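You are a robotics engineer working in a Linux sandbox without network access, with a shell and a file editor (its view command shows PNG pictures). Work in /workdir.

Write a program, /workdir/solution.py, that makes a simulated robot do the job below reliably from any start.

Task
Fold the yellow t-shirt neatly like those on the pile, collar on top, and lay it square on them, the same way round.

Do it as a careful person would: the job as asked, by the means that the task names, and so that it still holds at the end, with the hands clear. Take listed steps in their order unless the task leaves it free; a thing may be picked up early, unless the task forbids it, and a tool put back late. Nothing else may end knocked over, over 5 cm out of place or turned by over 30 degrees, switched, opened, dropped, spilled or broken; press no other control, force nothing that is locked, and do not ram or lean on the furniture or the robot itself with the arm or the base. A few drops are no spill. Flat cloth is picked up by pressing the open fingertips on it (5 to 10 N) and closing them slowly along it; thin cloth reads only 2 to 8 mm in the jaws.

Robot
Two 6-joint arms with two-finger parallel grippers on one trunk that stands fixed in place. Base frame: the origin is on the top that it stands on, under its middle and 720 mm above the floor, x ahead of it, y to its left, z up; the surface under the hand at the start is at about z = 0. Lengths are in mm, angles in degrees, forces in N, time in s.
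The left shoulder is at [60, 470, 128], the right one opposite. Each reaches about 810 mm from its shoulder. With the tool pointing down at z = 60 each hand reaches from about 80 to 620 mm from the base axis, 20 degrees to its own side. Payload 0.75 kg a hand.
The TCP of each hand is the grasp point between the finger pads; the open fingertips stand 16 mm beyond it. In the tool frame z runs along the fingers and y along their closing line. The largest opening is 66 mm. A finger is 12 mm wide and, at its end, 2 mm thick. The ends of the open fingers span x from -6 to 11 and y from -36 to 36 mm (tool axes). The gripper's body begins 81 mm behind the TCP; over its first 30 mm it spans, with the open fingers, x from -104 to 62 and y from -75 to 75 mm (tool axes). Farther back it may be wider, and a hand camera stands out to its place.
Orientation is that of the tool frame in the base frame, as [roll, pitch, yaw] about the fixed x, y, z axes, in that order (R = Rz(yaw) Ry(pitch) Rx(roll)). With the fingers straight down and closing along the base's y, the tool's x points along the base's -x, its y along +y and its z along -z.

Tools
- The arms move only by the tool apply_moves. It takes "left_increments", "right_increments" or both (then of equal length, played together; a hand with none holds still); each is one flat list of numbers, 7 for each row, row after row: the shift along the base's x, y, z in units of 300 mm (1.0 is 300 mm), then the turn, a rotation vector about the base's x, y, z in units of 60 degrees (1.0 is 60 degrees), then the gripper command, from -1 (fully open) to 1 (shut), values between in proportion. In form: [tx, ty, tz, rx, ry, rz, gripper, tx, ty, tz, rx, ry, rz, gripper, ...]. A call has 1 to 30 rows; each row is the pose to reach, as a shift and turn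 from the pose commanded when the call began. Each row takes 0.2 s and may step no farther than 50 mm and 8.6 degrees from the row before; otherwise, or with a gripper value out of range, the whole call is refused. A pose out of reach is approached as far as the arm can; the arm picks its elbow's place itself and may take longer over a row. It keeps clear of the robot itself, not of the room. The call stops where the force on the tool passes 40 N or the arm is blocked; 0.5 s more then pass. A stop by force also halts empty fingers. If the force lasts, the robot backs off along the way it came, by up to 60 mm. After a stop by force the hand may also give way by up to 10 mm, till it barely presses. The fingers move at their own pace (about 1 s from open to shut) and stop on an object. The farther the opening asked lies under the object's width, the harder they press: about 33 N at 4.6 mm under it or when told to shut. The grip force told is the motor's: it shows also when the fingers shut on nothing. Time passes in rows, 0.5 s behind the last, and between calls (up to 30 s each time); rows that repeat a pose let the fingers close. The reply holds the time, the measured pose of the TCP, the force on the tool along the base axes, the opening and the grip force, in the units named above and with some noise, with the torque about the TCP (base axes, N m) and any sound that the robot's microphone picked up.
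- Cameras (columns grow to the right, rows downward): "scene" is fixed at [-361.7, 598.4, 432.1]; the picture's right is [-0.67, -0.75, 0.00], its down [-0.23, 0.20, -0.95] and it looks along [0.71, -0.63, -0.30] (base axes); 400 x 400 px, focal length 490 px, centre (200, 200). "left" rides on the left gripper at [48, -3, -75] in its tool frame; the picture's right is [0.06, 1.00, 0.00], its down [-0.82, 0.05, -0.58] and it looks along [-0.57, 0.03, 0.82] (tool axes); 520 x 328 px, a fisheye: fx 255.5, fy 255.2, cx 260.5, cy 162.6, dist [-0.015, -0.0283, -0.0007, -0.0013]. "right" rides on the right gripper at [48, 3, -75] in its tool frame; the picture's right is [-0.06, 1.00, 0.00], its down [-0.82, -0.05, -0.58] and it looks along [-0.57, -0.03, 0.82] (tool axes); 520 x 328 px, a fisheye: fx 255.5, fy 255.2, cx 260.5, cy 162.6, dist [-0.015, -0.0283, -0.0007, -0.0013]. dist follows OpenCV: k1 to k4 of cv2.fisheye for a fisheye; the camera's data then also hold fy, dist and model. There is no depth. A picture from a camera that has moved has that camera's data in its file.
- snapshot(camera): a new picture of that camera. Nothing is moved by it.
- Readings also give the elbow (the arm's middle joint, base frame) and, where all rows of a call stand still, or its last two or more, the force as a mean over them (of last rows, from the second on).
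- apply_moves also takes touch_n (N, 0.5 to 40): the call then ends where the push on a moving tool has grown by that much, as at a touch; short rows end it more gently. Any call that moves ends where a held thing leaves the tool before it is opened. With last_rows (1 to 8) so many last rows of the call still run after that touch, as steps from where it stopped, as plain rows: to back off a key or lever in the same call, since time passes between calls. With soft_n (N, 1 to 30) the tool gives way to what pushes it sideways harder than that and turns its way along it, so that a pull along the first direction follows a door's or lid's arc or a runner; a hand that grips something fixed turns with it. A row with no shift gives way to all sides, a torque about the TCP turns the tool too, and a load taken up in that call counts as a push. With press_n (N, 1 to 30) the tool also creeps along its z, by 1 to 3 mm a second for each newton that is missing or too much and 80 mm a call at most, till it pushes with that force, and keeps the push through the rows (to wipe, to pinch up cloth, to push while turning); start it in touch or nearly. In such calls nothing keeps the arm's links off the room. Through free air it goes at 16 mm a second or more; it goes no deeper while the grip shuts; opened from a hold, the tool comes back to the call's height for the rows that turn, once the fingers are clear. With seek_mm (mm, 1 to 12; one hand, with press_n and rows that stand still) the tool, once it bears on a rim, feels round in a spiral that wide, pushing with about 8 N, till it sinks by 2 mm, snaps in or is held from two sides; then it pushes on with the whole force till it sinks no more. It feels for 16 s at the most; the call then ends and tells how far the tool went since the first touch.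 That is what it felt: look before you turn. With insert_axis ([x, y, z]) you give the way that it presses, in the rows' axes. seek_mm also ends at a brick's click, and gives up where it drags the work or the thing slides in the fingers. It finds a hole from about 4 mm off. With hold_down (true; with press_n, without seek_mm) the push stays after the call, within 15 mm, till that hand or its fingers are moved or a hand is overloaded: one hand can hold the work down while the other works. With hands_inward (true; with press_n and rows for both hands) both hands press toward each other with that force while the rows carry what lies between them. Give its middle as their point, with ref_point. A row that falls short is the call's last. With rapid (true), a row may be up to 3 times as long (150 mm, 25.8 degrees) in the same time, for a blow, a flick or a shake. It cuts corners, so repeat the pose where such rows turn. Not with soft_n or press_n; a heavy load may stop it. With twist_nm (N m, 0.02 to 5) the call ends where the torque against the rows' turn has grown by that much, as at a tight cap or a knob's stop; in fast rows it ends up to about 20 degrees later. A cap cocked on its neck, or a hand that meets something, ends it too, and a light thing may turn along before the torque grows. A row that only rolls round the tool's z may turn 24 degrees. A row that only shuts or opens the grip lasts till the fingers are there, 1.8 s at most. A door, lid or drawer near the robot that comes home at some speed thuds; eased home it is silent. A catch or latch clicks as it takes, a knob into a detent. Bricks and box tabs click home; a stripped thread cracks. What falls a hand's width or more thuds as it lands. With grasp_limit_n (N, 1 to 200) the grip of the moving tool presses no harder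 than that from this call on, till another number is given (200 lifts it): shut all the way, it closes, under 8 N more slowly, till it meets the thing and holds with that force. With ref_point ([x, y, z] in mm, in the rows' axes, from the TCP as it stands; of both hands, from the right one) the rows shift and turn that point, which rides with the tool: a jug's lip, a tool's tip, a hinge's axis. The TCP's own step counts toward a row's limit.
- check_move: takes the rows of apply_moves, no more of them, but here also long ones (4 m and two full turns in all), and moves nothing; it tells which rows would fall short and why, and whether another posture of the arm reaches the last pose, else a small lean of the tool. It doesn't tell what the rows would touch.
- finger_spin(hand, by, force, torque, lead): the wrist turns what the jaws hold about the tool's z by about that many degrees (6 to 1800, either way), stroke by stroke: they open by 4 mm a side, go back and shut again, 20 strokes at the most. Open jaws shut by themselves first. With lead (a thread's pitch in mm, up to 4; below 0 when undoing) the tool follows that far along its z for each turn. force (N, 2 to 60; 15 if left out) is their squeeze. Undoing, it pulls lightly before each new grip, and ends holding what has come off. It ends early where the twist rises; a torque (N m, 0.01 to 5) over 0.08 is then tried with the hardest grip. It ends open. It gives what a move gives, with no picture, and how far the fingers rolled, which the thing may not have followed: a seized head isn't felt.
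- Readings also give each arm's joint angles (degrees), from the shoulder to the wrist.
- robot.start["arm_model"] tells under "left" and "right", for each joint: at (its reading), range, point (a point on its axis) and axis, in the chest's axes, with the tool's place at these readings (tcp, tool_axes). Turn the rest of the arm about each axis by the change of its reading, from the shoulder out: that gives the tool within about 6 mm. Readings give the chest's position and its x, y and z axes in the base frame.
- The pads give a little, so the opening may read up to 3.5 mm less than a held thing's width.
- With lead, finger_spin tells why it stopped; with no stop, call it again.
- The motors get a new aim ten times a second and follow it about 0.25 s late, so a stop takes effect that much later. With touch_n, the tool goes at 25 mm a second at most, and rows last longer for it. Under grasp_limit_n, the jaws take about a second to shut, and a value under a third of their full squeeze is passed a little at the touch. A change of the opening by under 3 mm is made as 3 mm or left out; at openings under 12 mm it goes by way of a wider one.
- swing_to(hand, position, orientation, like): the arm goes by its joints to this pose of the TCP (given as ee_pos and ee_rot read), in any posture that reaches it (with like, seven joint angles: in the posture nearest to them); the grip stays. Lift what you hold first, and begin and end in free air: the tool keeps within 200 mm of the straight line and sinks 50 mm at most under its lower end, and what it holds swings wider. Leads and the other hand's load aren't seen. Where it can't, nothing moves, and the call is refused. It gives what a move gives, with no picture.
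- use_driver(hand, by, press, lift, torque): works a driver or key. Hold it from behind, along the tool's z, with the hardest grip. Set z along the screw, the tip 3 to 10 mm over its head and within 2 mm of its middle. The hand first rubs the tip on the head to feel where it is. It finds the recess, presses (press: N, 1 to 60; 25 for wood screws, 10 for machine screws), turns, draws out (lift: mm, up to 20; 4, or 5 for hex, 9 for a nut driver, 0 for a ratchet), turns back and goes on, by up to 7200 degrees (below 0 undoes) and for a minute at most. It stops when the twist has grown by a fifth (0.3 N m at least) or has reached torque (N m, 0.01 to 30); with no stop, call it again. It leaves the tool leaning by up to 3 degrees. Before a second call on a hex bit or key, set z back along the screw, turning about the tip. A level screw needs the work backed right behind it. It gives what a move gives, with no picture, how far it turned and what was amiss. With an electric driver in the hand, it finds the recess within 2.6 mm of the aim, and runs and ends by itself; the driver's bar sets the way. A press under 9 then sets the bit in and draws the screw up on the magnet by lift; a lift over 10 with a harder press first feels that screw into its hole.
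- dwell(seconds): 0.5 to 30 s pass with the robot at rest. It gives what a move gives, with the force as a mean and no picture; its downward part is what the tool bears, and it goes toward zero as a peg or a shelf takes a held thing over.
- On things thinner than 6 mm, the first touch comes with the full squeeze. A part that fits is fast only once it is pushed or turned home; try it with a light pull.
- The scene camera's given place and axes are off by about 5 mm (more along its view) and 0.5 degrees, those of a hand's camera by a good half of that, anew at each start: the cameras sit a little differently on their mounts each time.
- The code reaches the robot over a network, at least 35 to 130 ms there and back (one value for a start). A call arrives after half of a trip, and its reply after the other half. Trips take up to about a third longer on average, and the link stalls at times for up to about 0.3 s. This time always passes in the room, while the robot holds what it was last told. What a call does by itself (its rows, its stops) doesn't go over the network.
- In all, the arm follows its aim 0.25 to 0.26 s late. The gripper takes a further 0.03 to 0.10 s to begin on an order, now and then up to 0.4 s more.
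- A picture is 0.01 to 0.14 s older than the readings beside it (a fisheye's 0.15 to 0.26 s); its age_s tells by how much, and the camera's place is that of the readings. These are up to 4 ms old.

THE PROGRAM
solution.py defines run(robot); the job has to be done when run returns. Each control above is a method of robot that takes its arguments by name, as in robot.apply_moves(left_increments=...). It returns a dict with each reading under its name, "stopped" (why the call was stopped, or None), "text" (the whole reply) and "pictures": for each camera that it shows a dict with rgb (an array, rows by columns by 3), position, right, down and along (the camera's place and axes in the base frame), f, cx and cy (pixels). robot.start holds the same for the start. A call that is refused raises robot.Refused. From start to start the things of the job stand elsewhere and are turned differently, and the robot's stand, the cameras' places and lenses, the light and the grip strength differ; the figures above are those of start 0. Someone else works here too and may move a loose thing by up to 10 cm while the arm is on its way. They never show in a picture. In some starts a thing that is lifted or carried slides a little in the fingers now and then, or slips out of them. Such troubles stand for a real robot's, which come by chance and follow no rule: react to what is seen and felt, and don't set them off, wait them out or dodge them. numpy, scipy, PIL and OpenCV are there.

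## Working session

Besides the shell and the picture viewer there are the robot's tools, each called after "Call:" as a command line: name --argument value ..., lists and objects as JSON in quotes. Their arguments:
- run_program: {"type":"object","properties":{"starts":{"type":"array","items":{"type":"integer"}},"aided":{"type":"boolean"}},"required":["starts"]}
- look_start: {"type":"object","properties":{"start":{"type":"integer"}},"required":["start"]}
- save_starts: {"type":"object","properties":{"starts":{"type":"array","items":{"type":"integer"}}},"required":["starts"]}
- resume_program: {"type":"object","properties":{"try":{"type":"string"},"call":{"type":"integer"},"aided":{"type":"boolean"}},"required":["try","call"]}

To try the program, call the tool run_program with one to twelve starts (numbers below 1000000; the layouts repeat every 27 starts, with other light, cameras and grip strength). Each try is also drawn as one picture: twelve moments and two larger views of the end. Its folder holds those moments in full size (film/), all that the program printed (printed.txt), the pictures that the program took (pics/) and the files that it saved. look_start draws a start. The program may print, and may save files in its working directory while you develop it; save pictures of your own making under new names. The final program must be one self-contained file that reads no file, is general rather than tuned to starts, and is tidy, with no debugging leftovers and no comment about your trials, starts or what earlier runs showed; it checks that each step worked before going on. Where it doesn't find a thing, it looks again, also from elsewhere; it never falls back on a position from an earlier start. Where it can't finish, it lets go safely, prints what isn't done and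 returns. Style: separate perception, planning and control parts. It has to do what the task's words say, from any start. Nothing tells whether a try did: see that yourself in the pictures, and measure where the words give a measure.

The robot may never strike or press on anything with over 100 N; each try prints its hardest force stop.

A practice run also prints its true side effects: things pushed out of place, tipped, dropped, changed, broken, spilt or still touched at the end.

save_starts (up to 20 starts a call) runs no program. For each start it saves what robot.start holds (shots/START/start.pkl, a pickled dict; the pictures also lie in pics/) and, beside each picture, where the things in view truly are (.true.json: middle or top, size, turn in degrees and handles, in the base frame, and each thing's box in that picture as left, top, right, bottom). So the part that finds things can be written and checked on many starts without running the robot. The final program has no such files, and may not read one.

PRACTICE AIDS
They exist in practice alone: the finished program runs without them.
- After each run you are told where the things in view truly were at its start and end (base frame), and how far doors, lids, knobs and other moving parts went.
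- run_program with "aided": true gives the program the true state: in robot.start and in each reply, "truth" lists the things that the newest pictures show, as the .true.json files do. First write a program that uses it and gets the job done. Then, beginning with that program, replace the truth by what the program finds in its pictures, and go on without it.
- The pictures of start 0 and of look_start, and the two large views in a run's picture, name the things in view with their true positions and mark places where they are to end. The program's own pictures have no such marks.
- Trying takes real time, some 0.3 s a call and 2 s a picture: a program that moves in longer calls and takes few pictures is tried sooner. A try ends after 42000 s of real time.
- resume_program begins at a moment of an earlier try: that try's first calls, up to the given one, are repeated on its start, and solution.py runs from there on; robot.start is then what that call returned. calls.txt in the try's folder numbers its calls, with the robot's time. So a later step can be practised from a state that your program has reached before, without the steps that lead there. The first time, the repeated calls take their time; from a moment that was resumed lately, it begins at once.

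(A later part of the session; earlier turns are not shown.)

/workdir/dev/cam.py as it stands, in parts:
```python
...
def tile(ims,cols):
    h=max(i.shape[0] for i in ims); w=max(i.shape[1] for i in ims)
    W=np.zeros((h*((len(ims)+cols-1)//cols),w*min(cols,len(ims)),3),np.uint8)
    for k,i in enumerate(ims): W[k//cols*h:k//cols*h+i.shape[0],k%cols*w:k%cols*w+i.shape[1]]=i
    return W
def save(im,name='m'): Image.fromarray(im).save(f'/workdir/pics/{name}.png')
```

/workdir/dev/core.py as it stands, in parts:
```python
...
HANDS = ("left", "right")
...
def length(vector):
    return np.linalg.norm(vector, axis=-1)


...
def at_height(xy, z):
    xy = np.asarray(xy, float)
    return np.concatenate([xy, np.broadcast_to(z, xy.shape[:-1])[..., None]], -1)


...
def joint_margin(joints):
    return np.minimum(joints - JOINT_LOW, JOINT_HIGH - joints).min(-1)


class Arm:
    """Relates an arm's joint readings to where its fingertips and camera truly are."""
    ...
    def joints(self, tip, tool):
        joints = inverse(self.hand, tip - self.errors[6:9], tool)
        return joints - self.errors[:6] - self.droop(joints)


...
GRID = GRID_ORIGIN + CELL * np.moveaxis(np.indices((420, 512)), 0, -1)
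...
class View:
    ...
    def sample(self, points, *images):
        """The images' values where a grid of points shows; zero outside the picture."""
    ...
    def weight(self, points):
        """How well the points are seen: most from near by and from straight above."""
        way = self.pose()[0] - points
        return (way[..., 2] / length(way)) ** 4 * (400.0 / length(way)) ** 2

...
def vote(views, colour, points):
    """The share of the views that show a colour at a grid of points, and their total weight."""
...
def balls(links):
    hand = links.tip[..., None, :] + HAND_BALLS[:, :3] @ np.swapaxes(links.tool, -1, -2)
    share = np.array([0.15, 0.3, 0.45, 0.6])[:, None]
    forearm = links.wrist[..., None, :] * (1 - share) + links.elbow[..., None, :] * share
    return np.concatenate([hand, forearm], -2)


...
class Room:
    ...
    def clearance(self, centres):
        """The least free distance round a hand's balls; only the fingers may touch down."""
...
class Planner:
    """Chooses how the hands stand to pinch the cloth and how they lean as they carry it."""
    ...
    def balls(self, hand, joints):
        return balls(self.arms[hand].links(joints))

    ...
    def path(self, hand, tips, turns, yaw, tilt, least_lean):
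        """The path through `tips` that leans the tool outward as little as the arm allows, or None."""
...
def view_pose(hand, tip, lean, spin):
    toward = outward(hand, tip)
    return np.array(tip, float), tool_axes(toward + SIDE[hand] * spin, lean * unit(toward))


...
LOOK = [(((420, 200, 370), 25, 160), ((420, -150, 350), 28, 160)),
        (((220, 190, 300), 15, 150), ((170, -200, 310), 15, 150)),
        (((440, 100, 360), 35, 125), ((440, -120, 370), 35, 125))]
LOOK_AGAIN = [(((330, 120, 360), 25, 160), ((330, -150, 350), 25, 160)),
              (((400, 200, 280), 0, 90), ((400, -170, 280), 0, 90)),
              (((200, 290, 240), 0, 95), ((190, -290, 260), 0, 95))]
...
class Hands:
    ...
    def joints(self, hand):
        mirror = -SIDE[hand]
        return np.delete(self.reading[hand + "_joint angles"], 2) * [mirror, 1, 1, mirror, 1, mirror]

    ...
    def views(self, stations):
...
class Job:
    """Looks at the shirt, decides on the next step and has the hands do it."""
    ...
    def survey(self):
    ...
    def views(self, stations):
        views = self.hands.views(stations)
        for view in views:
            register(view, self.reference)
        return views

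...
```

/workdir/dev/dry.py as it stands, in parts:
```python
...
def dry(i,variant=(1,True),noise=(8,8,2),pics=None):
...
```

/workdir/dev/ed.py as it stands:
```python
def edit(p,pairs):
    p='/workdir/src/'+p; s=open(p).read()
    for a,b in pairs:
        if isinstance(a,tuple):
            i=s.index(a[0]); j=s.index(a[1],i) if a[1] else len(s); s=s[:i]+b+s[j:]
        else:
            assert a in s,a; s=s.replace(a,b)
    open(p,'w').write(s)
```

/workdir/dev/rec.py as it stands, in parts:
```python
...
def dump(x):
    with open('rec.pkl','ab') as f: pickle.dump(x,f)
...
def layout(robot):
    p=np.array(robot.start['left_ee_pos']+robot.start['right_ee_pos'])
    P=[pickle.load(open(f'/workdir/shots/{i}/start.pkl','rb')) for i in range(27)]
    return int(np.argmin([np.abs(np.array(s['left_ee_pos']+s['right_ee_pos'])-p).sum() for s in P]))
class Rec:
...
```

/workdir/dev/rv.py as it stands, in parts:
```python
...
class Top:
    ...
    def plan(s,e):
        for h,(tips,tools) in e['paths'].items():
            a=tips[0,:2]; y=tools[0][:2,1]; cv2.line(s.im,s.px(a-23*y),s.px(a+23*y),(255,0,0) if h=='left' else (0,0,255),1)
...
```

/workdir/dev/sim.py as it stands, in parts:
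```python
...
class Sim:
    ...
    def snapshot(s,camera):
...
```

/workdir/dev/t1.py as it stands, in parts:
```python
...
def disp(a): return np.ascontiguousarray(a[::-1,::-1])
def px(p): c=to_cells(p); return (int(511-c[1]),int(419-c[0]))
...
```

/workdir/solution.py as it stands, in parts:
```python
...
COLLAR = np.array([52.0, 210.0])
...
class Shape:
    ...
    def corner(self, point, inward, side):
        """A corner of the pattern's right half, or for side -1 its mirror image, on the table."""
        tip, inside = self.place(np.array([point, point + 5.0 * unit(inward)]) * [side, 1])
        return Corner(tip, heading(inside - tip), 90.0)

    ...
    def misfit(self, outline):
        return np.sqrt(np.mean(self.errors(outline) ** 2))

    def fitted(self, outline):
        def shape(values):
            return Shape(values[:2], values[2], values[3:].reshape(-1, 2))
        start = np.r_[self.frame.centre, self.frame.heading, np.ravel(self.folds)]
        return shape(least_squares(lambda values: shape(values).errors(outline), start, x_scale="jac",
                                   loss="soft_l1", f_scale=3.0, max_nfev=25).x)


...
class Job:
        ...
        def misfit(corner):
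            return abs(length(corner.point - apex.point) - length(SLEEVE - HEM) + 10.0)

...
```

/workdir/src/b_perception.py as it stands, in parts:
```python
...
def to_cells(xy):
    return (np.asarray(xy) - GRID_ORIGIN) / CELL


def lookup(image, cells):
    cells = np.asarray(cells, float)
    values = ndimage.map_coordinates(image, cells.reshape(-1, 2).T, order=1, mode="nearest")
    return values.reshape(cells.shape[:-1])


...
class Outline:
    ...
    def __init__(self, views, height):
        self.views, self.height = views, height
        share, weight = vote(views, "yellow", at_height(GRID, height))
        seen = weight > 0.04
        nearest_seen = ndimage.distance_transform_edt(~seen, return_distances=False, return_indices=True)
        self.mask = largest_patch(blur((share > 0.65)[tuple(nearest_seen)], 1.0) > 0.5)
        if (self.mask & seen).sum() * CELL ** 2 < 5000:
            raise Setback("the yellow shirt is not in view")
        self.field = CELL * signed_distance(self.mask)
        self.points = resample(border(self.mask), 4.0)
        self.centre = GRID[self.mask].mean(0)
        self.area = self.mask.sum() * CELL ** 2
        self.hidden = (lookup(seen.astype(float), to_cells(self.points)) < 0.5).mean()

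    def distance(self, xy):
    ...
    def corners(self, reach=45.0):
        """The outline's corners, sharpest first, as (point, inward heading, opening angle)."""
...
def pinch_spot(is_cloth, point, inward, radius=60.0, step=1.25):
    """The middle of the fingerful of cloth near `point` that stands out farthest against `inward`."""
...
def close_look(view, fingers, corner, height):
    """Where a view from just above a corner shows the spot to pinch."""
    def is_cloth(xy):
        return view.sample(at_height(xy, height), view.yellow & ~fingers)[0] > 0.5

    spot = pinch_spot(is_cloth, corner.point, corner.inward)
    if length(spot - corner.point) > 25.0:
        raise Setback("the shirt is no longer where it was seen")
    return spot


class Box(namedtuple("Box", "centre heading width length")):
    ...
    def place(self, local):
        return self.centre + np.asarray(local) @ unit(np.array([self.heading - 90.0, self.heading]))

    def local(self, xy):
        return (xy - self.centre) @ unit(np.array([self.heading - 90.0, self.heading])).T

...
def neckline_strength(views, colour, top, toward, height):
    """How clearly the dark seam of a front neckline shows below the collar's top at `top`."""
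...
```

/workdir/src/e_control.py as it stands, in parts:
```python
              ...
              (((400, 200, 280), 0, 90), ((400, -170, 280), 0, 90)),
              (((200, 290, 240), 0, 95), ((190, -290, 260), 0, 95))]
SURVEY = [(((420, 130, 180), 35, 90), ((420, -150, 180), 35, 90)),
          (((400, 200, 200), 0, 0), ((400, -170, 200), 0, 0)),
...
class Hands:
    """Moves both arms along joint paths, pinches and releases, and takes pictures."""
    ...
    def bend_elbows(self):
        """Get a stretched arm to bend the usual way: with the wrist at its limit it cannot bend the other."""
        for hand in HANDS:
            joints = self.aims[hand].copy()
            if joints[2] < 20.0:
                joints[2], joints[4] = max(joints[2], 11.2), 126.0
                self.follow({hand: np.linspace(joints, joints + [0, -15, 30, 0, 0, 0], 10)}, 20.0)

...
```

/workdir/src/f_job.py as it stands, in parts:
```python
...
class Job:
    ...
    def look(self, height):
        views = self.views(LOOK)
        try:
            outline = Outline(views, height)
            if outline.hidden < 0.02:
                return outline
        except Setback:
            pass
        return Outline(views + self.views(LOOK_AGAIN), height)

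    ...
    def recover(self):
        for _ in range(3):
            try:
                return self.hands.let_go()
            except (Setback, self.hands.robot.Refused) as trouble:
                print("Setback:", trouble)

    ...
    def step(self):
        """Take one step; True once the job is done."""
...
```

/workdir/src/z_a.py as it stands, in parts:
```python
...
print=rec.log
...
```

View /workdir/pics/a.png

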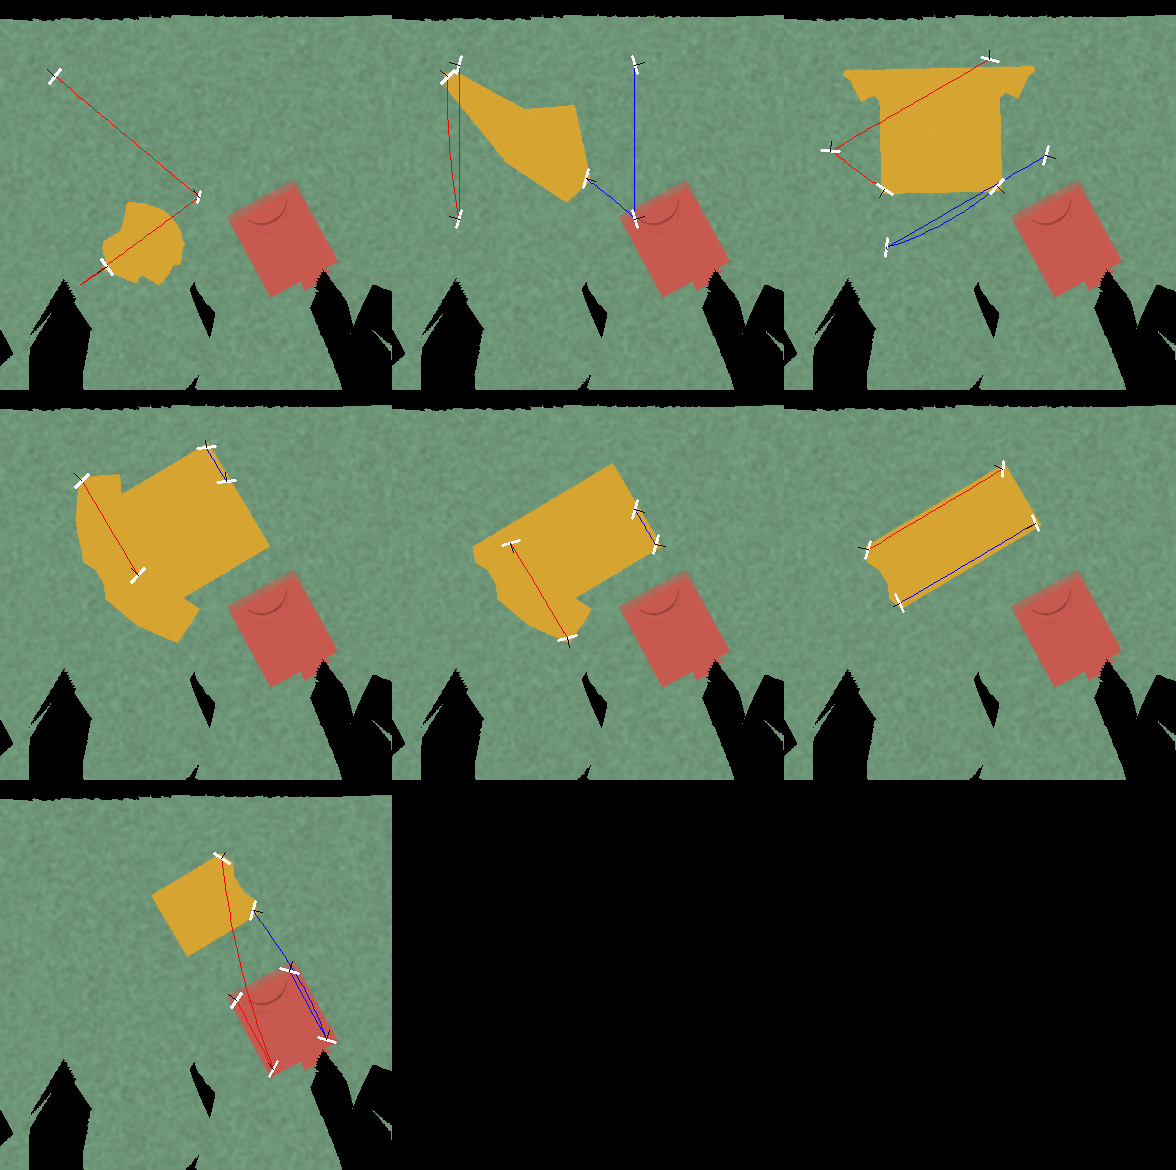

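View /workdir/pics/b.png

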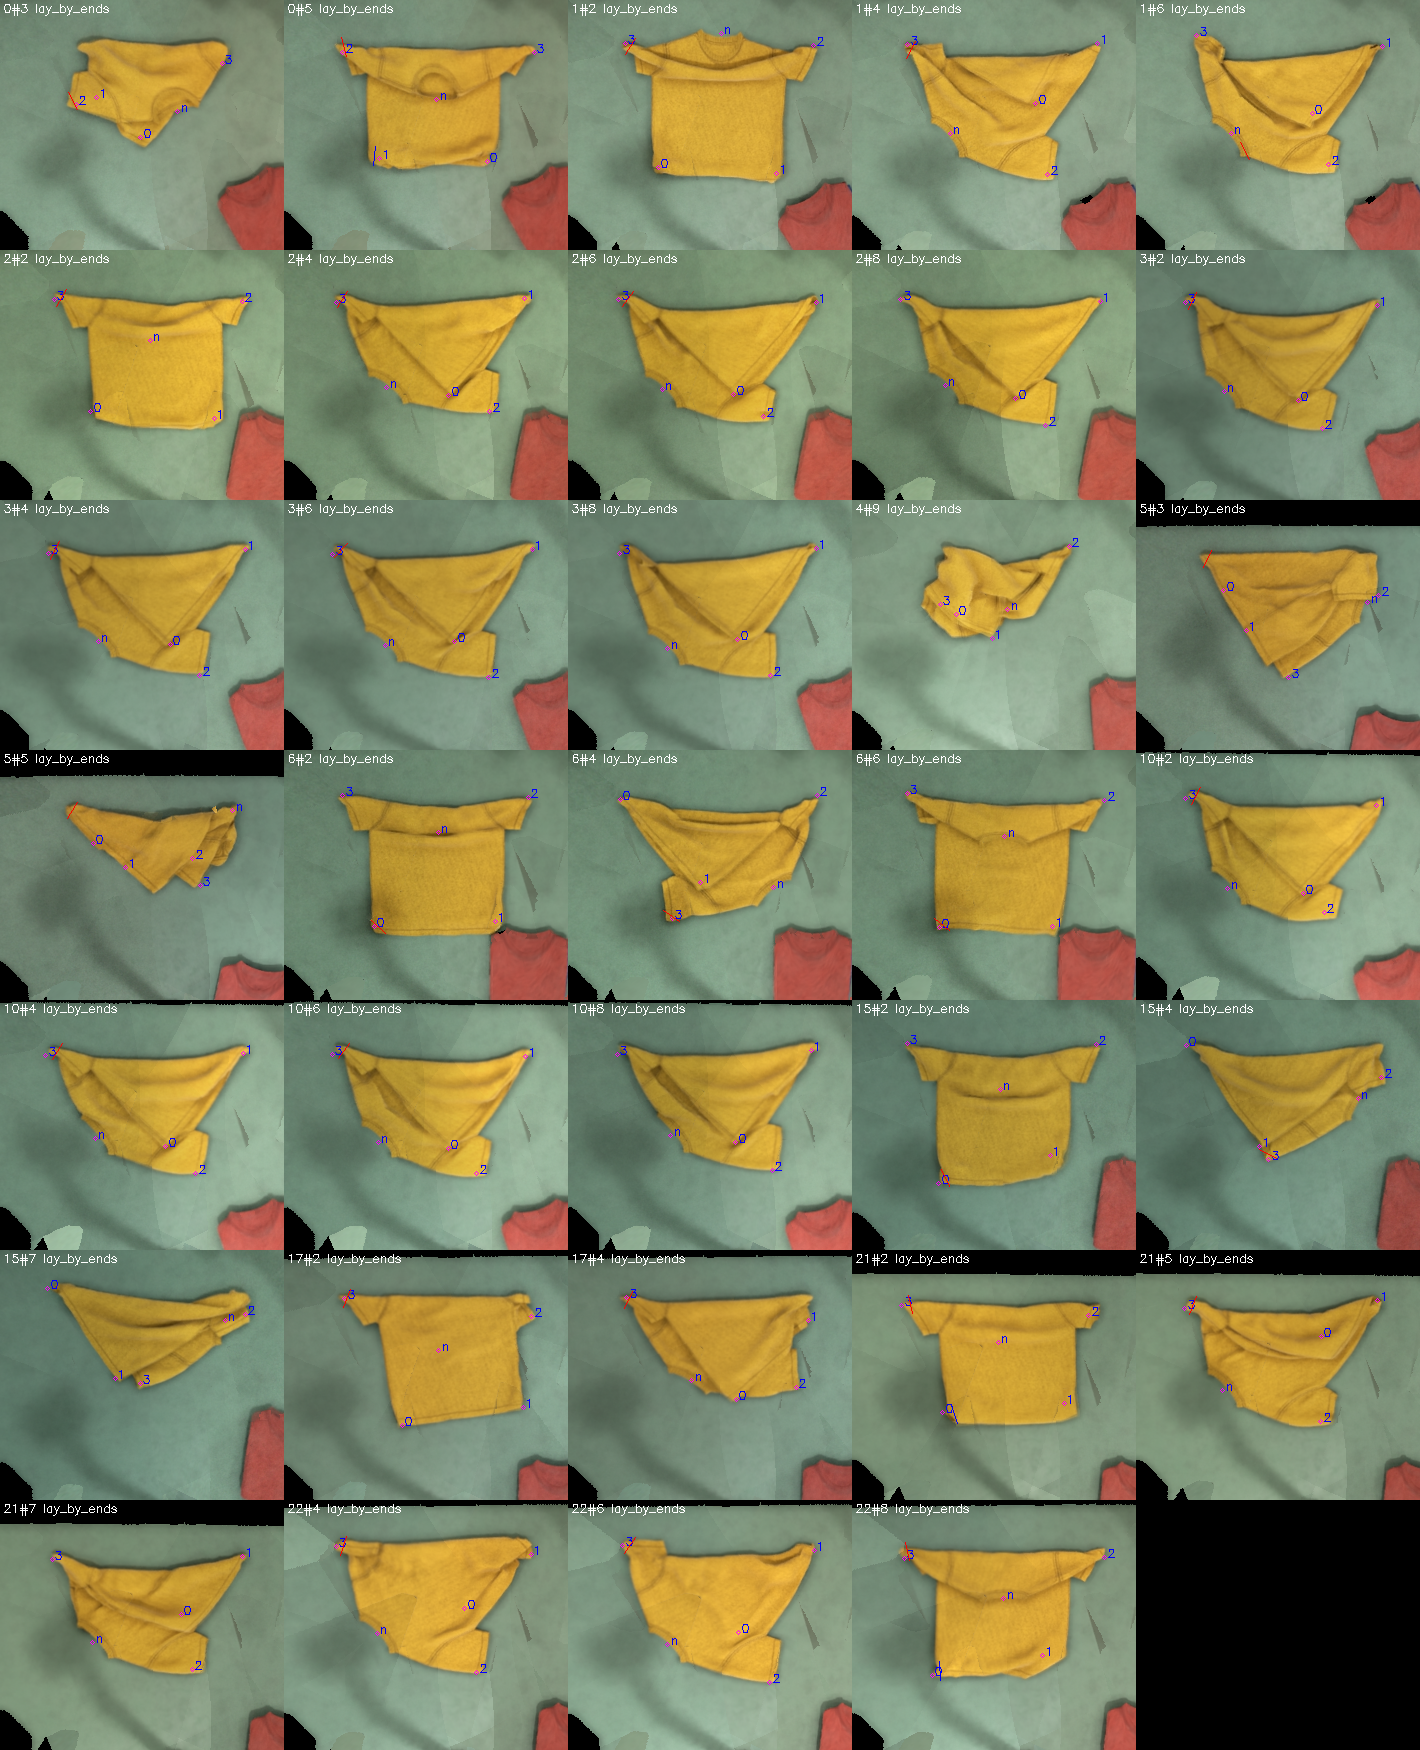

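```bash
cd /workdir/dev && cat > /tmp/cov.py <<'E'
import sys; sys.path.insert(0,'/workdir/dev')
from sim import *
from t1 import disp,px
R=Sim(0); job=Job(R); job.survey()
A=job.views(LOOK); B=job.views(LOOK_AGAIN); ims=[]
for V in (A,A+B):
    s,w=vote(V,'yellow',at_height(GRID,3.))
    im=cv2.applyColorMap(disp(np.clip(w*100,0,255).astype(np.uint8)),cv2.COLORMAP_JET)[...,::-1].copy()
    im[disp((np.abs(w-.5)<.02)|(np.abs(w-.04)<.003))]=255
    for x in range(-200,801,100):
        for y in range(-600,601,100): cv2.circle(im,px([x,y]),2 if x or y else 5,(0,0,0),-1)
    ims.append(im)
save(tile(ims,2),'a')
E
python3 /tmp/cov.py; (for i in 2 3 4 5 6 10; do python3 -c "
from dry import *
dry($i,[(1,True),(1,False),(-1,True)][$i%3])"; done > /tmp/o1 2>&1 &  for i in 14 15 17 21 22; do python3 -c "
from dry import *
dry($i,[(1,True),(1,False),(-1,True)][$i%3])"; done > /tmp/o2 2>&1; wait); cat /tmp/o1 /tmp/o2 | cut -c1-150
```

```text
2 drag cpu 1.9 sim 31.7 awake 12.8  l lean 14/65/0 spin -5>117
2 lay_by_ends cpu 2.0 sim 32.2 awake 10.6  l lean 0/0/0 spin 113>86 r lean 0/15/10 spin -10>-74
2 lay_by_hem cpu 2.0 sim 31.4 awake 13.2  l lean 0/45/45 spin -14>143 r lean 0/85/0 spin 17>-30
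2 fold_side cpu 1.6 sim 31.0 awake 6.4  l lean 0/0/0 spin 112>76 r lean 42/42/20 spin -124>-143
2 fold_side cpu 1.6 sim 27.2 awake 6.2  l lean 7/7/0 spin -91>-60 r lean 0/0/0 spin -30>-33
2 fold_half cpu 1.8 sim 29.0 awake 7.2  l lean 42/42/30 spin 121>159 r lean 21/35/30 spin -51>1
2 stack cpu 1.7 sim 33.2 awake 10.6  l lean 0/30/30 spin 69>77 r lean 42/43/30 spin 118>-32
on the pile: [ 0.6 -0.6] -0.38877105712890625 181.56679938208543 220.43560798903923 0.12850689806968507
2 total sim 268 awake 67
3 drag cpu 1.8 sim 30.7 awake 11.8  l lean 0/65/0 spin -5>117
3 lay_by_ends cpu 1.9 sim 32.2 awake 10.6  l lean 0/0/0 spin 118>86 r lean 0/15/10 spin -10>-74
3 lay_by_hem cpu 1.9 sim 31.4 awake 13.2  l lean 0/45/45 spin -16>143 r lean 0/85/0 spin 12>-30
3 fold_side cpu 1.5 sim 31.0 awake 6.4  l lean 0/0/0 spin 113>80 r lean 42/42/20 spin -120>-141
3 fold_side cpu 1.5 sim 27.2 awake 6.2  l lean 0/0/0 spin -95>-57 r lean 0/0/0 spin -29>-32
3 fold_half cpu 1.6 sim 26.8 awake 7.2  l lean 0/40/40 spin 72>58 r lean 42/42/30 spin 116>109
3 stack cpu 2.0 sim 33.0 awake 9.8  l lean 42/45/15 spin 156>60 r lean 14/14/0 spin -43>-109
on the pile: [0.2 0.8] -1.9073486328125e-06 183.3741664481642 222.88809206199696 0.12841211960713544
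3 total sim 269 awake 65
4 drag cpu 1.6 sim 30.5 awake 11.8  l lean 21/65/0 spin -51>117
4 lay_by_ends cpu 1.6 sim 32.2 awake 10.6  l lean 0/0/0 spin 118>86 r lean 0/15/10 spin -10>-74
4 lay_by_hem cpu 1.8 sim 31.4 awake 13.2  l lean 0/45/45 spin -21>143 r lean 0/85/0 spin 12>-30
4 fold_side cpu 1.3 sim 31.0 awake 6.4  l lean 0/0/0 spin 112>80 r lean 42/42/20 spin -122>-143
4 fold_side cpu 1.6 sim 27.2 awake 6.2  l lean 0/0/0 spin -95>-57 r lean 0/0/0 spin -32>-34
4 fold_half cpu 1.5 sim 26.8 awake 7.2  l lean 0/45/43 spin 71>58 r lean 35/38/30 spin 124>107
4 setback stack the shirt is no longer where it was seen
4 total sim 227 awake 55
5 drag cpu 12.0 sim 38.3 awake 12.4  l lean 7/65/0 spin -28>112
5 lay_by_ends cpu 1.8 sim 31.8 awake 10.6  l lean 0/10/10 spin 111>85 r lean 0/10/10 spin -16>-71
5 lay_by_hem cpu 2.5 sim 31.6 awake 13.4  l lean 0/45/43 spin -31>136 r lean 0/90/0 spin 22>-17
5 fold_side cpu 1.3 sim 30.6 awake 6.4  l lean 0/0/0 spin 119>88 r lean 35/35/17 spin -110>-122
5 fold_side cpu 1.3 sim 26.6 awake 6.2  l lean 0/0/0 spin -90>-49 r lean 0/0/0 spin -17>-22
5 fold_half cpu 1.5 sim 29.0 awake 7.2  l lean 42/42/30 spin 130>171 r lean 21/40/35 spin -37>10
5 stack cpu 3.5 sim 33.8 awake 10.6  l lean 0/30/30 spin 90>77 r lean 42/42/30 spin 140>7
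on the pile: [-0.5 -0.5] -0.0948028564453125 180.16971299317584 220.81041571453164 0.12532917718016215
5 total sim 275 awake 67
6 drag cpu 1.7 sim 31.7 awake 12.8  l lean 14/65/0 spin -13>117
6 lay_by_ends cpu 1.6 sim 32.2 awake 10.6  l lean 0/0/0 spin 120>91 r lean 0/20/17 spin -10>-70
6 lay_by_hem cpu 1.8 sim 31.4 awake 13.2  l lean 0/40/40 spin 3>143 r lean 0/90/0 spin 26>-28
6 fold_side cpu 1.4 sim 31.2 awake 6.4  l lean 0/0/0 spin 113>78 r lean 42/44/20 spin -138>-153
6 fold_side cpu 1.4 sim 27.4 awake 6.2  l lean 0/0/0 spin -99>-59 r lean 0/0/0 spin -31>-34
6 fold_half cpu 1.4 sim 26.8 awake 7.2  l lean 0/35/30 spin 71>57 r lean 42/42/30 spin 54>-3
6 stack cpu 1.9 sim 32.2 awake 9.6  l lean 42/43/30 spin 124>64 r lean 21/34/30 spin -52>-79
on the pile: [-0.6 -0.1] 0.282562255859375 182.49709322793487 221.3566816681189 0.12259285917798352
6 total sim 257 awake 66
10 drag cpu 1.8 sim 31.5 awake 11.4  l lean 0/65/0 spin 24>117
10 lay_by_ends cpu 2.0 sim 32.2 awake 10.6  l lean 0/0/0 spin 118>89 r lean 0/15/15 spin -10>-72
10 lay_by_hem cpu 2.2 sim 31.4 awake 13.2  l lean 0/45/45 spin -11>143 r lean 0/85/0 spin 21>-30
10 fold_side cpu 1.6 sim 31.0 awake 6.4  l lean 0/0/0 spin 113>80 r lean 42/42/20 spin -124>-143
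10 fold_side cpu 1.6 sim 27.2 awake 6.2  l lean 0/0/0 spin -95>-57 r lean 0/0/0 spin -31>-34
10 fold_half cpu 1.6 sim 26.8 awake 7.2  l lean 0/40/40 spin 72>58 r lean 42/42/30 spin 116>107
10 setback stack the shirt is no longer where it was seen
10 total sim 228 awake 55
14 drag cpu 8.5 sim 39.5 awake 13.0  l lean 35/65/0 spin -5>107
14 lay_by_ends cpu 1.9 sim 35.4 awake 10.6  l lean 0/10/10 spin 108>84 r lean 0/10/10 spin -28>-68
14 lay_by_hem cpu 12.1 sim 35.4 awake 14.2  l lean 0/50/50 spin -32>143 r lean 0/85/0 spin 31>22
14 fold_side cpu 1.6 sim 30.6 awake 6.4  l lean 0/0/0 spin 122>94 r lean 0/0/0 spin -102>-94
14 fold_side cpu 1.7 sim 25.8 awake 6.2  l lean 21/21/0 spin -74>-65 r lean 0/0/0 spin 21>5
   !! t=217.9 clearance -2 margin 10
14 fold_half cpu 1.6 sim 28.2 awake 7.2  l lean 42/42/0 spin -29>6 r lean 14/30/25 spin 18>30
14 setback stack the shirt is no longer where it was seen
14 total sim 243 awake 58
15 drag cpu 1.8 sim 31.9 awake 12.8  l lean 14/65/0 spin -2>117
15 lay_by_ends cpu 2.0 sim 32.2 awake 10.6  l lean 0/0/0 spin 118>86 r lean 0/15/10 spin -10>-74
15 lay_by_hem cpu 1.7 sim 31.4 awake 13.2  l lean 0/45/45 spin -18>143 r lean 0/85/0 spin 16>-30
15 fold_side cpu 1.2 sim 31.0 awake 6.4  l lean 0/0/0 spin 112>78 r lean 42/42/20 spin -125>-142
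15 fold_side cpu 1.5 sim 27.2 awake 6.2  l lean 0/0/0 spin -97>-59 r lean 0/0/0 spin -32>-34
15 fold_half cpu 1.4 sim 26.8 awake 7.2  l lean 0/40/35 spin 71>57 r lean 42/42/30 spin 115>107
15 stack cpu 1.6 sim 32.6 awake 9.4  l lean 42/44/33 spin 138>84 r lean 14/34/30 spin -45>-92
on the pile: [-0.1  0.1] 0.37027740478515625 182.3924094824098 222.76474036327784 0.13168714045505414
15 total sim 268 awake 66
17 drag cpu 1.8 sim 31.1 awake 12.0  l lean 0/65/0 spin -10>115
17 lay_by_ends cpu 1.8 sim 32.2 awake 10.6  l lean 0/5/5 spin 115>86 r lean 0/15/10 spin -11>-74
17 lay_by_hem cpu 1.9 sim 31.4 awake 13.2  l lean 0/40/40 spin -11>143 r lean 0/90/0 spin 17>-28
17 fold_side cpu 1.5 sim 31.0 awake 6.4  l lean 0/0/0 spin 112>79 r lean 42/42/21 spin -118>-140
17 fold_side cpu 1.3 sim 27.2 awake 6.2  l lean 7/7/0 spin -89>-59 r lean 0/0/0 spin -28>-32
17 fold_half cpu 1.5 sim 29.2 awake 7.2  l lean 42/42/30 spin 126>161 r lean 21/33/30 spin -51>3
17 stack cpu 4.1 sim 32.6 awake 11.0  l lean 0/35/30 spin 51>36 r lean 42/42/20 spin 117>-22
on the pile: [12.9  0.4] -0.072662353515625 208.13237349575152 222.51255451924362 0.09578759600879418
17 total sim 266 awake 67
21 drag cpu 2.9 sim 40.3 awake 11.8  l lean 0/65/0 spin 77>112
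21 lay_by_ends cpu 1.7 sim 31.8 awake 10.6  l lean 0/10/10 spin 112>85 r lean 0/10/10 spin -19>-72
21 lay_by_hem cpu 2.2 sim 31.6 awake 13.4  l lean 0/50/45 spin -21>136 r lean 0/90/0 spin 25>-19
21 fold_side cpu 1.3 sim 30.6 awake 6.4  l lean 0/0/0 spin 119>91 r lean 35/35/17 spin -109>-123
21 fold_side cpu 1.3 sim 26.4 awake 6.2  l lean 0/0/0 spin -86>-48 r lean 0/0/0 spin -18>-23
21 fold_half cpu 1.4 sim 26.8 awake 7.2  l lean 0/45/45 spin 82>64 r lean 42/42/30 spin 126>119
21 setback stack the shirt is no longer where it was seen
21 total sim 236 awake 56
22 drag cpu 1.6 sim 30.5 awake 12.0  l lean 0/65/0 spin -39>117
22 lay_by_ends cpu 1.6 sim 32.2 awake 10.6  l lean 0/0/0 spin 118>86 r lean 0/15/10 spin -10>-74
22 lay_by_hem cpu 1.9 sim 31.4 awake 13.2  l lean 0/40/40 spin -13>143 r lean 0/90/0 spin 21>-28
22 fold_side cpu 1.5 sim 30.8 awake 6.4  l lean 0/0/0 spin 119>86 r lean 42/42/21 spin -118>-136
22 fold_side cpu 1.5 sim 26.8 awake 6.2  l lean 0/0/0 spin -93>-52 r lean 0/0/0 spin -21>-26
22 fold_half cpu 1.6 sim 27.0 awake 7.2  l lean 0/35/30 spin 80>61 r lean 42/42/30 spin 153>136
22 setback stack the shirt is no longer where it was seen
22 total sim 227 awake 56
```

View /workdir/pics/a.png

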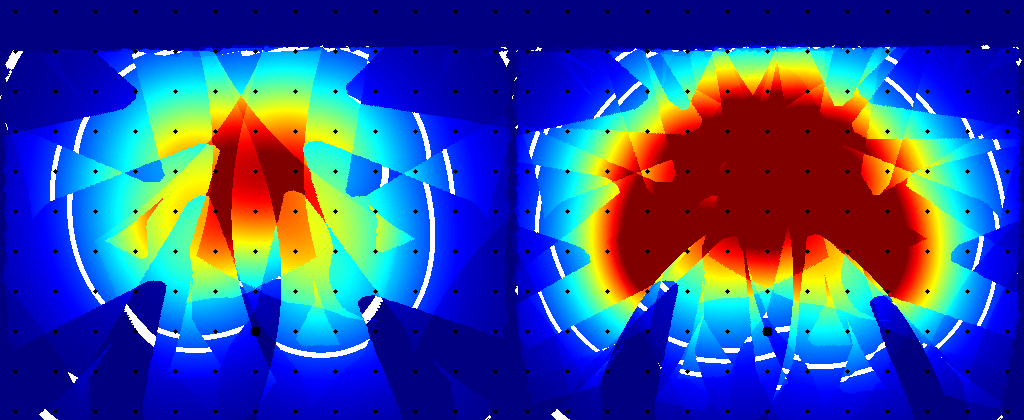

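```bash
cd /workdir/dev && cat > /tmp/cov2.py <<'E'
import sys; sys.path.insert(0,'/workdir/dev')
from sim import *
from t1 import disp,px
R=Sim(0); job=Job(R); job.survey(); job.room.pile=None
A=job.views(LOOK)
v=copy.copy(A[0]); v.open=~R.fing['left']; v.play=v.play*0; v.arm=Arm('left')
P=at_height(np.moveaxis(np.mgrid[-120:301:10.,20:381:10.],0,-1),20.)
zone=(length(P[...,:2])>75)&(length(P[...,:2]-[60,470])>130)
base=vote(A,'yellow',P)[1]
pl=Planner({h:Arm(h) for h in HANDS},job.room); C=[]
for x in range(-100,361,40):
  for y in range(100,341,40):
    for z in (220,280,340):
      for lean in (0,12,25):
        for spin in (-160,-120,-90,-45,0,45,90,125,160):
            tip,tool=view_pose('left',(x,y,z),lean,spin)
            q=v.arm.joints(tip,tool)
            if joint_margin(q)<3 or job.room.clearance(pl.balls('left',q))<25 or pl.balls('left',q)[:,1].min()<70: continue
            v.joints=q; w=v.weight(P)*(v.sample(P,v.open)[0]>.99); C.append((((x,y,z),lean,spin),w,q))
print(len(C))
def score(w): return np.mean(1/(w[zone]+.1))
W=base
for k in range(3):
    C.sort(key=lambda c:score(W+c[1])); print([ (c[0],round(score(W+c[1]),2)) for c in C[:4]],C[0][2]); W=W+C[0][1]; print(np.percentile(W[zone],[0,2,10,50]).round(2).tolist())
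E
time python3 /tmp/cov2.py
```

```text
6071
[(((-60, 300, 220), 12, 125), np.float64(0.77)), (((-60, 260, 220), 12, 125), np.float64(0.78)), (((-60, 260, 280), 12, 125), np.float64(0.78)), (((-20, 300, 280), 25, 125), np.float64(0.78))] [-125.2  -37.5  122.     0.    83.4 -125. ]
[0.15, 0.52, 0.74, 1.4]
[(((60, 140, 220), 25, 160), np.float64(0.49)), (((100, 180, 220), 25, 160), np.float64(0.49)), (((100, 140, 220), 25, 160), np.float64(0.49)), (((60, 180, 220), 25, 160), np.float64(0.49))] [ -90.   -22.7  115.     0.    62.5 -160. ]
[0.64, 1.21, 1.43, 2.07]
[(((140, 180, 220), 25, 160), np.float64(0.38)), (((180, 180, 220), 25, 160), np.float64(0.38)), (((140, 220, 220), 25, 160), np.float64(0.38)), (((100, 220, 220), 25, 125), np.float64(0.38))] [ -74.6  -28.4  119.3    0.    63.9 -160. ]
[1.2, 1.43, 1.68, 2.9]
real	0m18.663s
user	0m19.305s
sys	0m0.481s
```

```bash
cd /workdir && python3 - <<'E'
import sys; sys.path.insert(0,'dev')
from ed import edit
edit('e_control.py',[("""              (((200, 290, 240), 0, 95), ((190, -290, 260), 0, 95))]
""","""              (((110, 180, 240), 25, 160), ((110, -180, 280), 25, 160)),
              (((-20, 270, 250), 12, 125), ((-20, -270, 280), 12, 125))]
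"""),
("""        for hand in HANDS:
            joints = self.aims[hand].copy()
            if joints[2] < 20.0:""","""        for hand in HANDS:
            joints = self.aims[hand].copy()
            if joints[2] < 20.0:""")])
edit('b_perception.py',[("""        self.hidden = (lookup(seen.astype(float), to_cells(self.points)) < 0.5).mean()
""","""        self.poorly_seen = (lookup(weight, to_cells(self.points)) < 0.4).mean()
"""),
("""    spot = pinch_spot(is_cloth, corner.point, corner.inward)
""","""    if corner.angle == 180.0:
        return corner.point
    spot = pinch_spot(is_cloth, corner.point, corner.inward)
""")])
edit('f_job.py',[("outline.hidden < 0.02","outline.poorly_seen < 0.02")])
open('src/z_a.py','w').write('''
import sys; sys.path.insert(0,'/workdir/dev')
import rec,time,traceback
print=rec.log
STARTS=[0,2,3,4,5,6,10,15,17,21,22,1]
FITS=8.0
class Dev(Job):
    def recognise(self,outline):
        for e in self.expected:
            f=e.fitted(outline); print(' expected misfit',round(e.misfit(outline),1),'->',round(f.misfit(outline),1),f.frame,np.array(f.folds).ravel())
        s=Job.recognise(self,outline); print(' truth',self.hands.robot.Y)
        if s: print(' shape',round(s.misfit(outline),1),s.frame,np.array(s.folds).ravel())
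        elif self.expected and self.expected[0].folds and self.expected[0].fitted(outline).misfit(outline)<14: s=self.expected[0].fitted(outline); print(' forced')
        return s
    def face_up(self,outline,shape):
        print(' seam',neckline_strength(outline.views,"yellow",shape.frame.place([0.0,COLLAR[1]]),shape.frame.heading,3.0))
        oc=np.array(self.hands.robot.Y['own_corners'])[:,:2]
        return shape.frame.local(oc[0])[0]<0
    def look(self,height):
        o=Job.look(self,height)
        rec.dump(dict(kind='look',n=self.hands.robot.n,height=height,nviews=len(o.views),play=[v.play for v in o.views],errors={h:a.errors for h,a in self.hands.arms.items()},points=o.points,truth=self.hands.robot.Y,pile=tuple(self.room.pile),top=self.room.pile_top,walls=self.room.walls))
        return o
    def check_stack(self):
        self.hands.robot.snapshot(camera='scene')
        return Job.check_stack(self)
def traced(name):
    f=getattr(Job,name)
    def g(self,*a,**k):
        print('STEP',name,'call',self.hands.robot.n,'real',round(time.time()-self.hands.robot.t0)); self.hands.robot.tag=name; return f(self,*a,**k)
    setattr(Job,name,g)
for name in('drag','lay_by_hem','lay_by_ends','fold_side','fold_half','stack'): traced(name)
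_carry=Hands.carry
def carry(self,plan,height):
    rec.dump(dict(kind='plan',n=self.robot.n,tag=self.robot.tag,paths={h:tuple(p) for h,p in plan.paths.items()},rests=plan.rests,corners={h:tuple(c) for h,c in plan.corners.items()})); return _carry(self,plan,height)
Hands.carry=carry
_close=close_look
def close_look(view,fingers,corner,height):
    s=_close(view,fingers,corner,height); print('  shift',s-corner.point); return s
def run(robot):
    R=rec.Rec(robot); i=rec.layout(robot); k=STARTS.index(i) if i in STARTS else i
    Job.FOLD_END,Job.TWO_HANDS=[(1,True),(-1,True),(1,True),(1,False)][k%4]
    print('layout',i,Job.FOLD_END,Job.TWO_HANDS)
    job=Dev(R)
    for n in range(14):
        if time.time()-R.t0>4800 and not job.stacked: print('out of time'); job.look(3.); break
        try:
            if job.step(): return
        except (Setback,robot.Refused) as e:
            print('SETBACK',e); job.recover()
        except Exception:
            print(traceback.format_exc()); return
''')
E
python3 dev/build.py a && cd dev && (python3 -c "
from dry import *
dry(4,(1,False))" > /tmp/o1 2>&1 & python3 -c "
from dry import *
dry(17,(-1,True))" >/tmp/o2 2>&1; wait); cat /tmp/o1 /tmp/o2; python3 -m pyflakes ../solution.py 2>&1 | head
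```

```text
4 drag cpu 3.9 sim 40.3 awake 11.8  l lean 14/65/0 spin -35>117
4 lay_by_ends cpu 4.0 sim 41.4 awake 10.6  l lean 0/0/0 spin 118>86 r lean 0/15/10 spin -10>-74
4 lay_by_hem cpu 2.3 sim 31.4 awake 13.2  l lean 0/45/45 spin -21>143 r lean 0/85/0 spin 12>-30
4 fold_side cpu 1.7 sim 31.0 awake 6.4  l lean 0/0/0 spin 112>80 r lean 42/42/20 spin -122>-143
4 fold_side cpu 1.7 sim 27.2 awake 6.2  l lean 0/0/0 spin -95>-57 r lean 0/0/0 spin -32>-34
4 fold_half cpu 1.7 sim 26.8 awake 7.2  l lean 0/45/43 spin 71>58 r lean 35/38/30 spin 124>107
4 stack cpu 1.7 sim 27.3 awake 9.4  r lean 0/0/0 spin 10>-38
on the pile: [0.2 0.1] 0.2074902057647705 180.08504645983157 220.18465330766284 0.12935742187198196
4 total sim 284 awake 65
17 drag cpu 3.8 sim 40.7 awake 12.0  l lean 0/65/0 spin -9>115
17 lay_by_ends cpu 3.9 sim 41.4 awake 10.6  l lean 0/5/5 spin 115>86 r lean 0/15/10 spin -11>-74
17 lay_by_hem cpu 2.1 sim 31.4 awake 13.2  l lean 0/40/40 spin -11>143 r lean 0/90/0 spin 17>-28
17 fold_side cpu 1.8 sim 31.0 awake 6.4  l lean 0/0/0 spin 112>78 r lean 42/42/20 spin -118>-140
17 fold_side cpu 2.0 sim 27.2 awake 6.2  l lean 7/7/0 spin -89>-59 r lean 0/0/0 spin -29>-32
17 fold_half cpu 2.1 sim 29.2 awake 7.2  l lean 42/42/30 spin 126>161 r lean 21/33/30 spin -50>3
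17 stack cpu 5.0 sim 32.6 awake 11.0  l lean 0/35/30 spin 51>36 r lean 42/42/20 spin 117>-21
on the pile: [ 0.5 -0. ] -0.2925262451171875 182.2692221818722 222.9012289419249 0.12887810953279324
17 total sim 293 awake 67
python3.13: No module named pyflakes
```

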